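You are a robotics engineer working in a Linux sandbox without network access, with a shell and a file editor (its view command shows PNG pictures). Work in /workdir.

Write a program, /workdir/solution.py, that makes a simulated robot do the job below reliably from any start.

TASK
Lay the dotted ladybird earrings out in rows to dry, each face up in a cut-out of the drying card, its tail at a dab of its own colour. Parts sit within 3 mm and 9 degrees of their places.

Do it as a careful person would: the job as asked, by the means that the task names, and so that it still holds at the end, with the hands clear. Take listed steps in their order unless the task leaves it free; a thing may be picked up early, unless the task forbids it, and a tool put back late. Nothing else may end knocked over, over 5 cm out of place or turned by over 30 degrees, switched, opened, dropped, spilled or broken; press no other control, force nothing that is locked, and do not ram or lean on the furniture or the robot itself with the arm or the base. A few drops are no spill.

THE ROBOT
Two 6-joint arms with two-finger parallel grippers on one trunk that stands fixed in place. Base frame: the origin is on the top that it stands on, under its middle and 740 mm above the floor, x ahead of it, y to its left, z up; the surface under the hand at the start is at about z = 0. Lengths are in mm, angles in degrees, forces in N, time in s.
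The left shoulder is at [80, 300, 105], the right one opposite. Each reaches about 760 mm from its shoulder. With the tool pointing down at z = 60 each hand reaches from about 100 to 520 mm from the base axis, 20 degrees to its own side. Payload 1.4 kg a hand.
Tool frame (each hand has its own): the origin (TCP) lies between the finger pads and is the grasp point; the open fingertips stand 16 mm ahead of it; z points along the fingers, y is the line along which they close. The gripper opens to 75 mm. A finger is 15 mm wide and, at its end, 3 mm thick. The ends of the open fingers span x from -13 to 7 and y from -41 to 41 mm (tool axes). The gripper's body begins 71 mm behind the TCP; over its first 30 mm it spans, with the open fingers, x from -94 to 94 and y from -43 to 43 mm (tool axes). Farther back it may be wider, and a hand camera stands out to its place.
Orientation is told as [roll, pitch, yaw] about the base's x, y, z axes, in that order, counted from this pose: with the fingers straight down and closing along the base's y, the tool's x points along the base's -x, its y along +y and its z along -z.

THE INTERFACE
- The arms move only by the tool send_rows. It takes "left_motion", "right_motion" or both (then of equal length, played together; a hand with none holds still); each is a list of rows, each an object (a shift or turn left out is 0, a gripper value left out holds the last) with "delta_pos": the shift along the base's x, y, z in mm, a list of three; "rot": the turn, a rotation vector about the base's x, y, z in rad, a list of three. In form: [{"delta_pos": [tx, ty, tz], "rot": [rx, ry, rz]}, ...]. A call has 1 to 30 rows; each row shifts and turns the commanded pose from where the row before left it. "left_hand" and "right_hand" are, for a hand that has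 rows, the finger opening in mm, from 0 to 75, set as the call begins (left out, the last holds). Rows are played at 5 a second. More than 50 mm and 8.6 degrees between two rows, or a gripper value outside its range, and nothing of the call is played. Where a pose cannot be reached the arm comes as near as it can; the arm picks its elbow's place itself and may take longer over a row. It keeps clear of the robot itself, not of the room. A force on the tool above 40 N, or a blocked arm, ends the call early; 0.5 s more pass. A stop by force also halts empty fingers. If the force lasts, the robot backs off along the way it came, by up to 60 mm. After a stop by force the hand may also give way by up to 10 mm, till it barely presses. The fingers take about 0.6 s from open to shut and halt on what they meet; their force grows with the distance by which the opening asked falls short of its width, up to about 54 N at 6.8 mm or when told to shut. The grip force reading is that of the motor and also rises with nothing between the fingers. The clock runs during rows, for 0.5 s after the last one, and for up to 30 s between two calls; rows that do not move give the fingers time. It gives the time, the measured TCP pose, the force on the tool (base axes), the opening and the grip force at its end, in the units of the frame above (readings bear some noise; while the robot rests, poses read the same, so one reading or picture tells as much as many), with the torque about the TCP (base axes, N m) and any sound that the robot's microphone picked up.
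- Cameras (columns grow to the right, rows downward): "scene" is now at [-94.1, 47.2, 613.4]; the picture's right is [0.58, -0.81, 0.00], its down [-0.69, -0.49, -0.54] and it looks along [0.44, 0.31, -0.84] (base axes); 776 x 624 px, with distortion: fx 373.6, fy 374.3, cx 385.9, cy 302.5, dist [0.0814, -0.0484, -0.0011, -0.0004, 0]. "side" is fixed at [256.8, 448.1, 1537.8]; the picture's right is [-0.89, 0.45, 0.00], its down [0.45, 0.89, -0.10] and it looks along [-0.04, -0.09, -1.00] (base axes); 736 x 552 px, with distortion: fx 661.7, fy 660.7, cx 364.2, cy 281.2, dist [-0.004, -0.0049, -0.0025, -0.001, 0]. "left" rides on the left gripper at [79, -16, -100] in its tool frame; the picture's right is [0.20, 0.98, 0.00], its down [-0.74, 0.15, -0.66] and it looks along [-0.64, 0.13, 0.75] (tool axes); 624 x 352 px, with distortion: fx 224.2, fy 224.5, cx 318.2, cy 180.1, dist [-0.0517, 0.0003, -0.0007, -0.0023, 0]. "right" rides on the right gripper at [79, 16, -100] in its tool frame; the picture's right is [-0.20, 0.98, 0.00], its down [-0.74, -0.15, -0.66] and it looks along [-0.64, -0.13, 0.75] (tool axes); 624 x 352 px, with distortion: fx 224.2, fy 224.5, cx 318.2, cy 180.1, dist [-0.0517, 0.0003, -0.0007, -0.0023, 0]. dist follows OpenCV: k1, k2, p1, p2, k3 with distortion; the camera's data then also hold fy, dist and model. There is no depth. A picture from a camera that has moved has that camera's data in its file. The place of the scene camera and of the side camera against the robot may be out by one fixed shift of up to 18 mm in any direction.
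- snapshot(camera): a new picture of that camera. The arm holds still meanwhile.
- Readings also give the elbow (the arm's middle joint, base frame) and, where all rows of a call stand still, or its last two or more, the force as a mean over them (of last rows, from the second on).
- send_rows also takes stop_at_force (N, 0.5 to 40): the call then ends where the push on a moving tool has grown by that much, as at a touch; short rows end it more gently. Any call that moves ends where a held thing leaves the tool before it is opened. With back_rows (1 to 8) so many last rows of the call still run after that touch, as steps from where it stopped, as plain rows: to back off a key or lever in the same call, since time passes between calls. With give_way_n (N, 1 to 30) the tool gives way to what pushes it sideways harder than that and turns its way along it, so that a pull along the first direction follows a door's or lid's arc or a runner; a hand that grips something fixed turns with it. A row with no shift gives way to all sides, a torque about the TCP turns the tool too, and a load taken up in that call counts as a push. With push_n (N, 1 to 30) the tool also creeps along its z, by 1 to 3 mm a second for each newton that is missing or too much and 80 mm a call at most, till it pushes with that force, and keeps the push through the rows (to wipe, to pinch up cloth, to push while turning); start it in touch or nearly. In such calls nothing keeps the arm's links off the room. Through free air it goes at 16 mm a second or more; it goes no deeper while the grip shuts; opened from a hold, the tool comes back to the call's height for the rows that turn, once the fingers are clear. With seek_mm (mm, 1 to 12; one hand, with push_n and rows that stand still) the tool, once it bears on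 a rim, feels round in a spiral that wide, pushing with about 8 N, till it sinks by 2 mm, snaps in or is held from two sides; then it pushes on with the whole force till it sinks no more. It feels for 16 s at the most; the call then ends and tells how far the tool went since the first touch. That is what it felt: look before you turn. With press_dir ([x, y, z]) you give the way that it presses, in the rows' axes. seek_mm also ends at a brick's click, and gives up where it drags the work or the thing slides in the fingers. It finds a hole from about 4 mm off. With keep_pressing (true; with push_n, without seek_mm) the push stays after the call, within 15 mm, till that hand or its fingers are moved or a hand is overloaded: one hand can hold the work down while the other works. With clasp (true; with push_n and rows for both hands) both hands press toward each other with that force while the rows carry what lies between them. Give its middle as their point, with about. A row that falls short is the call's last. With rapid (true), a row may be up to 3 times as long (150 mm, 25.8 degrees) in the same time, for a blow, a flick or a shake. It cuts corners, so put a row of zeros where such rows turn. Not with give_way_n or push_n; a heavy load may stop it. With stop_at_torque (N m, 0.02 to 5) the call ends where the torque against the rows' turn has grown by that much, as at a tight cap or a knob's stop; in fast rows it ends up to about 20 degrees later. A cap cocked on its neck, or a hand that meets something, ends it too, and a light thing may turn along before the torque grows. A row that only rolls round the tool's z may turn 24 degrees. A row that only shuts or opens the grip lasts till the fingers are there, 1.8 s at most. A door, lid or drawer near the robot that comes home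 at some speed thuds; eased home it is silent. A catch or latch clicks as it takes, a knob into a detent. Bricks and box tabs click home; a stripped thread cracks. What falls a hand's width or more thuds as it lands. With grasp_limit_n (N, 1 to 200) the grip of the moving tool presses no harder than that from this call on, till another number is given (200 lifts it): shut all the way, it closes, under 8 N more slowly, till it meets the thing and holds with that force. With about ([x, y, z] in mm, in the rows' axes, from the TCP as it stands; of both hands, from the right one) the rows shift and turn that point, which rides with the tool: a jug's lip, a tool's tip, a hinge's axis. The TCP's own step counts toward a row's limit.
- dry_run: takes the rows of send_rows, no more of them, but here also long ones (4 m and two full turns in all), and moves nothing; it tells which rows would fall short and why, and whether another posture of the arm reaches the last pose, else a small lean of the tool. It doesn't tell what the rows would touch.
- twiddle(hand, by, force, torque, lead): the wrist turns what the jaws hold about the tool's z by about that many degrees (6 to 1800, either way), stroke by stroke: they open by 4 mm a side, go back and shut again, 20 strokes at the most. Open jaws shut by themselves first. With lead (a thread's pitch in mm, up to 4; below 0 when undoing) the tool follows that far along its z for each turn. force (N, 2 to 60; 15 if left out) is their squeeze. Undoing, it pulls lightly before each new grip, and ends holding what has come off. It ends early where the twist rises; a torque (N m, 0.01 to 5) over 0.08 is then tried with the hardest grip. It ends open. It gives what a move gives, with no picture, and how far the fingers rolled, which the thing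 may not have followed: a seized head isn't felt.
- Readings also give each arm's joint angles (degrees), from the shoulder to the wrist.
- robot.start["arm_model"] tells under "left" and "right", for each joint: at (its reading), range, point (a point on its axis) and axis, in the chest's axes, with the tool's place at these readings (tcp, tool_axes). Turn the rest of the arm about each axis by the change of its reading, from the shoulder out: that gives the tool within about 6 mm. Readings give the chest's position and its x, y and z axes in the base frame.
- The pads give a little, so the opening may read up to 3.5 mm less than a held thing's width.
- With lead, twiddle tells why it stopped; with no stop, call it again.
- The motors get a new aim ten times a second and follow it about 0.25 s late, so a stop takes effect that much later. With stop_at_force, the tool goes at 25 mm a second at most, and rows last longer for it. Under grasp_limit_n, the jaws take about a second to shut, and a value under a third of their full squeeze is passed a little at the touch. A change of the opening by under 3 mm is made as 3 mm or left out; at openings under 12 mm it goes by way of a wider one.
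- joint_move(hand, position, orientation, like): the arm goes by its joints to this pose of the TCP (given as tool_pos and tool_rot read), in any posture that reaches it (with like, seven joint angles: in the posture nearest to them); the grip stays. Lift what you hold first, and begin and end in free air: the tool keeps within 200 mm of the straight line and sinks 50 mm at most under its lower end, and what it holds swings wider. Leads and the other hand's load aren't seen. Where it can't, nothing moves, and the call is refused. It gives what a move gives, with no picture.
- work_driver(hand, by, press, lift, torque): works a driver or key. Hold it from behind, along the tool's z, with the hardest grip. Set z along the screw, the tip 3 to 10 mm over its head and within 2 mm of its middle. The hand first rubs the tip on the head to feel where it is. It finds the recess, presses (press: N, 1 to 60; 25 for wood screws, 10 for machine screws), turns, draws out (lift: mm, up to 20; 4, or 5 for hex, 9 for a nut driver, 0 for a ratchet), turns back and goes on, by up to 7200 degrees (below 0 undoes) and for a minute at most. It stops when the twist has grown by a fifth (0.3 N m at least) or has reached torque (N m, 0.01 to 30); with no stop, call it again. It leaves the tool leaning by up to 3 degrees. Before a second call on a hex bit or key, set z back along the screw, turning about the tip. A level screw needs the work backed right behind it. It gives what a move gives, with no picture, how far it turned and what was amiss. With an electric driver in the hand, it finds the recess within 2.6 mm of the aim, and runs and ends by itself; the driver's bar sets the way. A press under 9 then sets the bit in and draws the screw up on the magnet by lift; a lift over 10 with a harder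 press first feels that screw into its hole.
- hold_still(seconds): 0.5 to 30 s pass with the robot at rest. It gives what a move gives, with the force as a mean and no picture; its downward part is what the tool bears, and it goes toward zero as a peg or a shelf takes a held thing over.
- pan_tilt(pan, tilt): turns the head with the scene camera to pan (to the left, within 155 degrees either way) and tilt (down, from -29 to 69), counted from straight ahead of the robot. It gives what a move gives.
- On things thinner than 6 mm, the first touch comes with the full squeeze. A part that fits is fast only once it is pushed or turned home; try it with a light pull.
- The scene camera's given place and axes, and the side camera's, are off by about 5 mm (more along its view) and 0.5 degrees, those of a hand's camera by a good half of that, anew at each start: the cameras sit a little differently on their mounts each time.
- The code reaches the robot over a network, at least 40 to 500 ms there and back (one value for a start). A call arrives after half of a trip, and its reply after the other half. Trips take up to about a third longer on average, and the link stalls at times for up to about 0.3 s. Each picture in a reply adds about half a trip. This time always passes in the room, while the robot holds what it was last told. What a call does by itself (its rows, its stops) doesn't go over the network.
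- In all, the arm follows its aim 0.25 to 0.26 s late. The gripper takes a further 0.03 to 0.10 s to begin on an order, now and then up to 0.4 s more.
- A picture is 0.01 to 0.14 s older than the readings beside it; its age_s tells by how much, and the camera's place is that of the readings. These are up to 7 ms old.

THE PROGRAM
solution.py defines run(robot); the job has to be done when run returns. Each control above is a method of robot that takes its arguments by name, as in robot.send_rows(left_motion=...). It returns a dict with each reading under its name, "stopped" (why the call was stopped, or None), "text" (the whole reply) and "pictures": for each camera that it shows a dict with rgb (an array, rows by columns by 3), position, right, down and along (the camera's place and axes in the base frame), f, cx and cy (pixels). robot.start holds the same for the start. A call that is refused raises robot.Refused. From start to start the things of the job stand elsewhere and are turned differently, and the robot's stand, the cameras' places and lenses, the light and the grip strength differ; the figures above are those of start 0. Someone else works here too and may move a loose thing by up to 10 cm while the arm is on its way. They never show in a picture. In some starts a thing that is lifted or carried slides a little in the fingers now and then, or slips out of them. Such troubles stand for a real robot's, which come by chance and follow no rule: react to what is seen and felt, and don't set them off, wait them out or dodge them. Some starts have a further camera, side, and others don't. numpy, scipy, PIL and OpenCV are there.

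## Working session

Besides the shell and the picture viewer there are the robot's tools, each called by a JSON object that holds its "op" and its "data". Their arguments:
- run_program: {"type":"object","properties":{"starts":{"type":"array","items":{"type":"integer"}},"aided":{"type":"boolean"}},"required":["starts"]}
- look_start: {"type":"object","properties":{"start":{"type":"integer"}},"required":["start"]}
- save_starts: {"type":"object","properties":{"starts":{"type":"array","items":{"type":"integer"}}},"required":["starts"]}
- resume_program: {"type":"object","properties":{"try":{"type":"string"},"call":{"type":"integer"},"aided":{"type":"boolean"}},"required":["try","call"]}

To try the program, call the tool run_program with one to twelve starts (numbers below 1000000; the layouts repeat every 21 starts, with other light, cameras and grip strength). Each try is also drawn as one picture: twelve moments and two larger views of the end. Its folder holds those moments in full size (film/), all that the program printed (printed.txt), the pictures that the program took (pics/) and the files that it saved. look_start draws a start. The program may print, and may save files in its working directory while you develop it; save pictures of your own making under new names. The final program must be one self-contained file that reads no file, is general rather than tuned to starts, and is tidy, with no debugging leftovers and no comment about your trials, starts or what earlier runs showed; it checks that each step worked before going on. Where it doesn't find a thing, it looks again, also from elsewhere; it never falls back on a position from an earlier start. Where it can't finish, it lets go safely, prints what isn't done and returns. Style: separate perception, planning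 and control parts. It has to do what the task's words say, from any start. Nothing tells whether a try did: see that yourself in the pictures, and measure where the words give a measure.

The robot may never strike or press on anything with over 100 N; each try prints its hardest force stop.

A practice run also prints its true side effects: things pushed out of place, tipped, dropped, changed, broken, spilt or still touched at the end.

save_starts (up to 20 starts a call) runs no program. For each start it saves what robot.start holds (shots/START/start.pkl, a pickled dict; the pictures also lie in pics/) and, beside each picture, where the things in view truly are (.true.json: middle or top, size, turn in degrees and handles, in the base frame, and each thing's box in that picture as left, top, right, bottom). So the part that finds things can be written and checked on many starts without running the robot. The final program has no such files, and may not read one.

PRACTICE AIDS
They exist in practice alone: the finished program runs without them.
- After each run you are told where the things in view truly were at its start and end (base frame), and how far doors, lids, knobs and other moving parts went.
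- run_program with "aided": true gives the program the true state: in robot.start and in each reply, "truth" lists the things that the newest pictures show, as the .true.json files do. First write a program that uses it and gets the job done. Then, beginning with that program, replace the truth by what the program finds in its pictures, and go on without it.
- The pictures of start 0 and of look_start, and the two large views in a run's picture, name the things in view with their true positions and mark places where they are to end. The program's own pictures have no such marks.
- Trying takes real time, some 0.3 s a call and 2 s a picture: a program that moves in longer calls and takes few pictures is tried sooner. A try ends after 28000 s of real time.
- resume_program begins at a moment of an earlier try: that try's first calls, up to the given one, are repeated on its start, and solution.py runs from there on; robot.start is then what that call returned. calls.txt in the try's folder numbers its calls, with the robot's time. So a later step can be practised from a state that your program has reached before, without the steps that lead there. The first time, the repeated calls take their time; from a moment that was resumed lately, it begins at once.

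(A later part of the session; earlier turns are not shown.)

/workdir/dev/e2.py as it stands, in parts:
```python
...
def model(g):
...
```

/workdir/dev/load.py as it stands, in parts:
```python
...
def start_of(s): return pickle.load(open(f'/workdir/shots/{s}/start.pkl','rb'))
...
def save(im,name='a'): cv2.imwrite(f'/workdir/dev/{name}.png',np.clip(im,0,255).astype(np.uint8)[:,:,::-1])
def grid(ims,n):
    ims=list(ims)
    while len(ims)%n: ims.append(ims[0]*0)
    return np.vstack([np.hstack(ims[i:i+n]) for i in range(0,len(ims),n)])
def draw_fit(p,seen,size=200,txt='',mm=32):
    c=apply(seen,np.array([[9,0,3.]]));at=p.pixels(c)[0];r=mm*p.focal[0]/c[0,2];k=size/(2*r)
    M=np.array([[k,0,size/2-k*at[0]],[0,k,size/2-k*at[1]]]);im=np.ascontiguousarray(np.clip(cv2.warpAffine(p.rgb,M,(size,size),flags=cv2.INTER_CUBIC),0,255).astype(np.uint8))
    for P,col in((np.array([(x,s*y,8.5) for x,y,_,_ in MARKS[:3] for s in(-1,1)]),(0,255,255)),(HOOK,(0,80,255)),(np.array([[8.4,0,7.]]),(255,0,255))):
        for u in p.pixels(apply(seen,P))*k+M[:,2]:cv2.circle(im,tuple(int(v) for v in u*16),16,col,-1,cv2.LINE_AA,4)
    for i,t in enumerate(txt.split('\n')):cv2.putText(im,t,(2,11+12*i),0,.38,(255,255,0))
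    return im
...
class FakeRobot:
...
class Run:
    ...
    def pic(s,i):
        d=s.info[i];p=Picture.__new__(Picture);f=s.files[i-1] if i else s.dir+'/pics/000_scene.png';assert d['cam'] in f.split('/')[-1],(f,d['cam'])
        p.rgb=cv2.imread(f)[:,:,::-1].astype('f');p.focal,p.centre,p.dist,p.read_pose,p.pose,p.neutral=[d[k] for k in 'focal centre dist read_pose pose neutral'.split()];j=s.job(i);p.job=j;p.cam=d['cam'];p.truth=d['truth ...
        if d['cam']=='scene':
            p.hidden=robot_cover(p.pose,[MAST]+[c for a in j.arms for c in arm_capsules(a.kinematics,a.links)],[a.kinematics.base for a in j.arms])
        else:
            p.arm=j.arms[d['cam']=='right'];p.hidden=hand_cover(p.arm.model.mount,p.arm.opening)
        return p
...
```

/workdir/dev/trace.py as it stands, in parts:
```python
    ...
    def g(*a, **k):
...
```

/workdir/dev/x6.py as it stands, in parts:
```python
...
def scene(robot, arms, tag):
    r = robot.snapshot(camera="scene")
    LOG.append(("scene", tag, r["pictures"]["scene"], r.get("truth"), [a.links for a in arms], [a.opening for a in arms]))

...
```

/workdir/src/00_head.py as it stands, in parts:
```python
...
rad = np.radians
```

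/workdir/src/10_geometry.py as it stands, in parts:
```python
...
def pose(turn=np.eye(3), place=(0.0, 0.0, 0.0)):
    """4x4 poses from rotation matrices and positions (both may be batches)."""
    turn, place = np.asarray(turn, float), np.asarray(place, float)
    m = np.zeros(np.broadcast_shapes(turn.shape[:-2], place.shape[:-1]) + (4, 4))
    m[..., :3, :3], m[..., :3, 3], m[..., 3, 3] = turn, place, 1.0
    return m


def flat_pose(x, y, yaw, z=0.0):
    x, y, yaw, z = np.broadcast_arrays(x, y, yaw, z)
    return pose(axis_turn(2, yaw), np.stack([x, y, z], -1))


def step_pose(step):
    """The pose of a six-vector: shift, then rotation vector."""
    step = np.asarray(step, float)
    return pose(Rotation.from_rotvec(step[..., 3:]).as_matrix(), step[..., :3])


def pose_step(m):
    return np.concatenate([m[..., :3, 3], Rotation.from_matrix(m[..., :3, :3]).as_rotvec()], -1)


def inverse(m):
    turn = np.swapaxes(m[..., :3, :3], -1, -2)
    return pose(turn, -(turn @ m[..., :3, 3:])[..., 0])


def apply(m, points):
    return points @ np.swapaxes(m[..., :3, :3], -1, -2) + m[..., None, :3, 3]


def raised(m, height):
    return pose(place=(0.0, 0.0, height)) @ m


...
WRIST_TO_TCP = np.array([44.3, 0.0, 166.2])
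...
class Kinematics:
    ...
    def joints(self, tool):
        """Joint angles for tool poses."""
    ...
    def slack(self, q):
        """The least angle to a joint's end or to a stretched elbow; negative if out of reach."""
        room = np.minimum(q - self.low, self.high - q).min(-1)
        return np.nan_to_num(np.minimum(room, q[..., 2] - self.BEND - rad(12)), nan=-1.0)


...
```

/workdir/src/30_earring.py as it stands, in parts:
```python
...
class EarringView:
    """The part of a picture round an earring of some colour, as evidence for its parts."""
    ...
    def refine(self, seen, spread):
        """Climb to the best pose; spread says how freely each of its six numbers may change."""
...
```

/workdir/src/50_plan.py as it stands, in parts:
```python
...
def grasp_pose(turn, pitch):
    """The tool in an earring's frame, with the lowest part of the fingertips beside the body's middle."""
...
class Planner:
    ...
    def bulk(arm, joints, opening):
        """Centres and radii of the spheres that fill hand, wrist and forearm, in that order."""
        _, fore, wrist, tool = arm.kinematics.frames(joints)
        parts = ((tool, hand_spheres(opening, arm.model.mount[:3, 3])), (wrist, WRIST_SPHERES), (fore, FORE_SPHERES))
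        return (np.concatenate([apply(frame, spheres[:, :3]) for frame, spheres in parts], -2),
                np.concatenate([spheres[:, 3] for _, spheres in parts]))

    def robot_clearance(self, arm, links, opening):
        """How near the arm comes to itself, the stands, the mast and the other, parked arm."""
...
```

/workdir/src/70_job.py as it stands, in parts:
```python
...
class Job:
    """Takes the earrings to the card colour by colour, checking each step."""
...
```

```bash
cd /workdir && cat > dev/h7.py <<'E'
exec(open('/workdir/dev/load.py').read())
job=Job(FakeRobot(start_of(15)));pl=job.planner
cases=[(123,-336,-3),(44,183,-94),(-14,343,66),(136,362,-170),(147,303,83),(116,217,13),(20,422,85),(73,-7,-14)]
def best(c,off=23,pitches=(-45,-38,-29,-20,-10,0,10,20,29,33)):
    e,p=(g.ravel() for g in np.meshgrid(np.arange(0,360,15),pitches));G=pose(place=(off,0,0))@grasp_pose(rad(e),rad(p))
    T=flat_pose(*c[:2],rad(c[2]))@G;out=[];lead=apply(G,-WRIST_TO_TCP[None])[:,0]-(off,0,0)
    for a in job.arms:
        q=a.kinematics.joints(np.array([T,raised(T,36)]));ok=(a.kinematics.slack(q)>rad(5)).all(0);cl=np.full(len(T),-99.)
        if ok.any():
            cen,rr=pl.bulk(a,q[0,ok],0);low=(cen[...,2]-rr)[:,8:].min(1)
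            cl[ok]=np.where(low>4,np.minimum(pl.robot_clearance(a,q[0,ok],0),pl.robot_clearance(a,q[1,ok],0)),-99)
        out.append(cl)
    out=np.array(out);o=np.argsort(-out.ravel())[:6];return ' '.join('%s(%d,%d) %.0f lead%s'%('LR'[h],e[i],p[i],out[h,i],lead[i,:2].round().astype(int).tolist()) for h,i in zip(*np.unravel_index(o,out.shape)))
for c in cases:
    print(c,best(c))
print(job.arms[0].kinematics.base)
E
python3 dev/h7.py
```

```text
(123, -336, -3) R(300,33) 20 lead[66, -115] R(300,29) 18 lead[62, -107] R(285,33) 17 lead[34, -128] R(285,29) 16 lead[32, -119] R(285,20) 15 lead[26, -96] R(300,20) 14 lead[50, -86]
(44, 183, -94) L(60,33) 23 lead[66, 115] L(285,33) 23 lead[34, -128] L(285,29) 23 lead[32, -119] L(45,33) 22 lead[94, 94] L(45,29) 22 lead[87, 87] L(45,20) 21 lead[71, 71]
(-14, 343, 66) L(75,33) -1 lead[34, 128] L(75,29) -7 lead[32, 119] L(60,33) -7 lead[66, 115] L(165,33) -8 lead[-128, 34] L(0,10) -8 lead[72, 0] L(15,0) -8 lead[43, 11]
(136, 362, -170) L(240,33) -1 lead[-66, -115] L(240,29) -5 lead[-62, -107] L(255,33) -8 lead[-34, -128] L(135,29) -9 lead[-87, 87] L(225,33) -9 lead[-94, -94] L(255,29) -9 lead[-32, -119]
(147, 303, 83) L(345,33) 26 lead[128, -34] L(345,29) 25 lead[119, -32] L(330,33) 18 lead[115, -66] L(345,20) 18 lead[96, -26] L(330,29) 15 lead[107, -62] L(0,29) 14 lead[123, 0]
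(116, 217, 13) R(120,-45) 26 lead[47, -82] L(15,33) 26 lead[128, 34] L(345,33) 26 lead[128, -34] R(315,33) 26 lead[94, -94] L(330,33) 26 lead[115, -66] L(0,33) 26 lead[133, 0]
(20, 422, 85) L(330,33) 34 lead[115, -66] L(90,33) 34 lead[0, 133] L(90,29) 34 lead[0, 123] L(330,29) 33 lead[107, -62] L(345,33) 33 lead[128, -34] L(75,33) 33 lead[34, 128]
(73, -7, -14) R(180,-45) 37 lead[94, 0] L(210,-45) 36 lead[82, 47] R(165,-45) 36 lead[91, -24] L(60,33) 36 lead[66, 115] L(60,29) 36 lead[62, 107] R(150,-45) 36 lead[82, -47]
[ 60. 300. 105.]
```

```bash
cd /workdir && grep -h "SHORT" runs/020_start2/trace.txt runs/020_start18/trace.txt | cut -c1-420; grep -h "out of reach" runs/01[5-9]*/trace.txt | grep -o "\(left\|right\) hand out of.*" | cut -c1-300 | head
```

```text
 533 p114   899s  SHORT rest [170.8, 376.8, 54.1] [0.2, 20.6, 0.1] None []
 534 p114   901s  SHORT in 70 [133.1, 372.5, 55.6] [-0.3, 20.6, 0.1] None ["left hand out of reach, approached as far as the arm can: row 7 (row 7: the arm would meet the robot's body; short by 6.0 mm and 0.0 degrees)"]
 535 p114   903s  SHORT stay [132.9, 372.6, 55.6] [-0.3, 20.6, 0.0] None []
 536 p114   906s  SHORT out 70 [198.0, 377.3, 52.5] [0.9, 19.7, -0.1] None []
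 537 p114   909s  SHORT in-out 70 [137.1, 371.5, 54.6] [-0.4, 20.9, 0.1] None ["left hand out of reach, approached as far as the arm can: row 10 (row 10: the arm would meet the robot's body; short by 6.0 mm and 0.0 degrees)"]
 535 p110   858s  SHORT rest [168.8, -375.7, 51.4] [0.5, 20.2, 0.3] None []
 536 p110   860s  SHORT in 70 [136.6, -375.4, 52.3] [0.1, 19.0, -0.3] None ["right hand out of reach, approached as far as the arm can: row 7 (row 7: the arm would meet the robot's body; short by 7.0 mm and 0.0 degrees)"]
 537 p110   861s  SHORT stay [136.4, -375.4, 52.2] [0.2, 19.0, -0.2] None []
 538 p110   864s  SHORT out 70 [195.8, -376.5, 53.0] [-0.2, 20.3, 0.5] None []
 539 p110   870s  SHORT in-out 70 [194.7, -376.5, 53.5] [-0.2, 20.2, 0.5] None []
left hand out of reach, approached as far as the arm can: row 30 (row 30: the arm would meet the robot's body; short by 3.0 mm and 1.0 degrees)", 'right_ft_force: [-1.1, -0.4, -1.1]', 'right_finger_force: 0.0'])
right hand out of reach, approached as far as the arm can: row 10 (row 10: the arm would meet the robot's body; short by 3.0 mm and 2.0 degrees)"])
right hand out of reach, approached as far as the arm can: row 30 (row 30: the arm can't take that pose from this posture; short by 5.0 mm and 2.0 degrees)"])
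```

```bash
cd /workdir && grep -h "! " runs/018*/trace.txt | cut -c19-130 | sed 's/^ *//' | sort | uniq -c; grep "held change" runs/018*/trace.txt | cut -c1-150 | head -40; cat dev/r2.py | head -40
```

```text
     24 ! inspect Unreachable('there is no safe view of that place')
      1 ! pick Halted('stopped in row 6 (left hand): the arm was blocked (hand on something outside); the commanded po
      1 ! pick Setback("the earring isn't between the fingers")
      2 ! seat Setback('the earring has slid in the fingers')
runs/018_start11/trace.txt: 111 p 33   183s    held change [ 0.3   0.22 -0.   -0.   -0.    2.15]
runs/018_start11/trace.txt: 113 p 34   185s    held change [ 0.28 -0.1  -0.    0.    0.   -2.33]
runs/018_start11/trace.txt: 634 p188   908s    held change [ 0.09  0.11  0.   -0.   -0.    2.27]
runs/018_start11/trace.txt: 636 p189   909s    held change [ 0.08  0.08  0.   -0.   -0.    2.44]
runs/018_start11/trace.txt: 638 p190   911s    held change [ 0.09 -0.19  0.   -0.    0.   -2.1 ]
runs/018_start11/trace.txt: 640 p191   912s    held change [ 0.1  -0.21  0.   -0.   -0.   -2.05]
runs/018_start11/trace.txt: 673 p200   969s    held change [ 0.64  0.35 -0.    0.    0.   -1.12]
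runs/018_start11/trace.txt: 676 p201   972s    held change [ 0.68  0.49 -0.    0.    0.   -1.25]
runs/018_start11/trace.txt: 678 p202   973s    held change [ 0.71  0.48 -0.    0.    0.   -1.55]
runs/018_start11/trace.txt: 680 p203   975s    held change [ 0.66  0.54 -0.    0.    0.   -1.62]
runs/018_start11/trace.txt: 710 p212  1020s    held change [ 0.02  0.02 -0.   -0.   -0.   -2.45]
runs/018_start13/trace.txt: 275 p 73   436s    held change [ 0.23 -0.11  0.   -0.    0.   -2.68]
runs/018_start13/trace.txt: 464 p130   679s    held change [ 0.61 -0.03  0.    0.    0.   -0.32]
runs/018_start13/trace.txt: 522 p148   758s    held change None
runs/018_start13/trace.txt: 621 p175   902s    held change [ 0.02 -0.17  0.   -0.    0.   -2.02]
runs/018_start16/trace.txt: 132 p 39   226s    held change [ 0.19  0.01 -0.    0.   -0.    2.51]
runs/018_start16/trace.txt: 134 p 40   228s    held change [ 0.23  0.01 -0.    0.   -0.    2.51]
runs/018_start16/trace.txt: 140 p 43   234s    held change [ 0.21  0.   -0.    0.   -0.    2.49]
runs/018_start16/trace.txt: 144 p 45   238s    held change [ 0.25  0.03 -0.    0.   -0.    2.36]
runs/018_start16/trace.txt: 146 p 46   240s    held change [ 0.25  0.01 -0.    0.   -0.    2.41]
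runs/018_start16/trace.txt: 181 p 58   288s    held change [ 0.11  0.07 -0.    0.    0.    2.02]
runs/018_start16/trace.txt: 723 p228  1136s    held change [ 0.05 -0.17  0.    0.    0.   -3.21]
runs/018_start3/trace.txt: 998 p296  1925s    held change [ 0.08 -0.14 -0.    0.   -0.   -2.27]
runs/018_start3/trace.txt:1002 p298  1928s    held change [ 0.17  0.17 -0.    0.   -0.    2.48]
runs/018_start4/trace.txt: 133 p 39   215s    held change None
runs/018_start4/trace.txt: 175 p 49   281s    held change [ 0.12 -0.61 -0.    0.   -0.   -0.19]
runs/018_start4/trace.txt: 306 p 90   475s    held change [ 0.02 -0.66 -0.   -0.   -0.    0.07]
runs/018_start4/trace.txt: 395 p113   597s    held change [ 0.03 -0.62 -0.    0.    0.   -0.01]
runs/018_start4/trace.txt: 883 p266  1536s    held change [ 0.07 -0.65 -0.   -0.   -0.    0.66]
runs/018_start4/trace.txt:1073 p329  1784s    held change [ 0.01  0.13 -0.   -0.   -0.   -2.25]
runs/018_start4/trace.txt:1076 p330  1787s    held change [-0.08  0.08 -0.   -0.   -0.   -2.97]
runs/018_start4/trace.txt:1078 p331  1788s    held change [-0.06  0.11 -0.   -0.   -0.   -3.01]
runs/018_start5/trace.txt: 293 p 84   477s    held change [ 0.06  0.15  0.   -0.   -0.    2.32]
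runs/018_start5/trace.txt: 295 p 85   478s    held change [ 0.05  0.12  0.    0.   -0.    2.09]
runs/018_start5/trace.txt: 297 p 86   480s    held change [ 0.05  0.12  0.   -0.   -0.    2.11]
runs/018_start5/trace.txt: 299 p 87   482s    held change [ 0.07  0.13  0.    0.   -0.    2.22]
runs/018_start5/trace.txt: 301 p 88   483s    held change [ 0.07  0.12  0.   -0.   -0.    2.14]
runs/018_start8/trace.txt: 539 p166   841s    held change [-0.61  0.14 -0.    0.   -0.   -0.68]
runs/018_start8/trace.txt: 542 p167   844s    held change [-0.74  0.1  -0.    0.   -0.   -0.31]
runs/018_start8/trace.txt: 544 p168   846s    held change [-0.68  0.16 -0.    0.   -0.   -0.34]
exec(open('/workdir/dev/load.py').read())
class FakeRobot:
    def __init__(s,st): s.start=st
def offline_job(run):
    L=log_of(run);st=[l for l in L if l[0]=='start'][0][1];job=Job(FakeRobot(st))
    first=job.scene_picture(st['pictures']['scene']);P=[];T={}
    for e in st['truth']:T[(e['name'],tuple(e['centre']))]=e
    for l in L:
        if l[0]=='scene' and l[1]!='shape':
            for a,q in zip(job.arms,l[4]):a.read=a.command=q
            P.append(job.scene_picture(l[2]))
        if l[0] in('scene','hand'):
            for e in l[3]:T[(e['name'],tuple(e['centre']))]=e
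    for a in job.arms:a.read=a.command=PARK;a.parked=True
    ok=job.scene.find_card(P);job.scene.survey(P,[first])
    return job,P,list(T.values()),ok
def draw_room(sc):
    top=sc.room.top;im=(top.rgb*128*top.valid[...,None]).clip(0,255).astype(np.uint8);im[sc.room.taken]=im[sc.room.taken]*(1,.6,.6)
    im[sc.unseen]=im[sc.unseen]//2+(0,0,60)
    for e in sc.loose:r,cc=top.cells(e.place[:3,3]);cv2.circle(im,(int(cc),int(r)),9,[(255,0,0),(255,255,0),(0,255,0),(255,255,255)][e.colour],1)
    for p in apply(sc.card,DABS):r,cc=top.cells(p);cv2.circle(im,(int(cc),int(r)),1,(0,255,255),1)
    return im.transpose(1,0,2)[::-1,::-1]
def true_earrings(sc,T):
    tc=[t for t in T if 'card' in t['name']][0];W=sc.card@inverse(flat_pose(*tc['centre'][:2],rad(tc['yaw']+90),CARD_TOP))
    return [Earring(W@flat_pose(*t['centre'][:2],rad(t['yaw']+90))@pose(place=(-11,0,0)),COLOURS.index(t['name'].split()[0]),True) for t in T if 'lady' in t['name']],W
if __name__=='__main__':
  ims=[]
  for run in sys.argv[1:]:
    t0=time.time();job,P,T,ok=offline_job(run+'/' if 0 else run);sc=job.scene;t1=time.time()
    E,W=true_earrings(sc,T)
    D=np.array([[apart(e.place,l.place) for l in sc.loose] for e in E])
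    print(run,ok,len(E),'lift %.0f'%sc.head.numbers[6],'W',pose_step(W)[[0,1,5]]*[1,1,57],'dabs',''.join(map(str,sc.dabs)),'walls',sc.room.walls,'missed',[(e.place[:2,3].round().tolist(),e.colour) for e,d in zip(E,D) if d.min()>15],'err %.1f'%D.min(1)[D.min(1)<15].max(),'wrongcol',sum(sc.loose[d.argmin()].colour!=e.colour for e,d in zip(E,D) if d.min()<15),'false',[(l.place[:2,3].round().tolist(),l.colour) for l,d in zip(sc.loose,D.T) if d.min()>15],'%.1fs'%(t1-t0))
    ims.append(draw_room(sc))
  save(grid(ims,2))
```

```bash
cd /workdir && cat > dev/u3.py <<'E'
exec(open('/workdir/dev/load.py').read())
ims=[];S=[];rng=np.random.default_rng(1);B=[]
for run in sorted(glob.glob('/workdir/runs/018*')):
    R=Run(run.split('/')[-1])
    for n,l in enumerate(x for x in R.log if x[0]=='held'):
        if l[3] is None or n%5==0:
            p=R.pic(l[1]);a=p.arm;seen=inverse(a.model.mount)@l[2]
            e=min(p.job.scene.loose,key=lambda e:e.checked+(e.handled==0)*2+0*e.colour)
            fs=[EarringView(p,seen,c).refine(seen,(3,1,0,0,0,rad(8))) for c in range(4)];c=int(np.argmax([f.score for f in fs]));f=fs[c]
            S.append((f.pattern,f.score,f.colour==c))
            if l[3] is None or f.score<1.0 or f.colour!=c:ims.append(draw_fit(p,f.seen,240,'%s %d\np%.2f s%.2f c%d/%d'%(run[-7:],l[1],f.pattern,f.score,f.colour,c)))
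            off=seen@step_pose([rng.choice([-1,1])*rng.uniform(3,7),0,rng.uniform(-2,0),0,0,0]);g=EarringView(p,off,c).refine(off,(3,1,0,0,0,rad(8)));d=pose_step(inverse(off)@g.seen)
            if np.hypot(*d[:2])<1.2 and abs(d[5])<rad(5):B.append((g.pattern,g.score))
S=np.array(S);print(len(S),np.percentile(S,[0,1,5,50],axis=0));print(np.array(B))
save(grid(ims[:12],6))
E
python3 dev/u3.py
```

```text
170 [[0.54 0.98 0.  ]
 [0.56 1.1  0.69]
 [0.62 1.24 1.  ]
 [0.82 1.58 1.  ]]
[[0.09 0.61]
 [0.73 1.31]
 [0.21 0.73]
 [0.26 0.85]]
```

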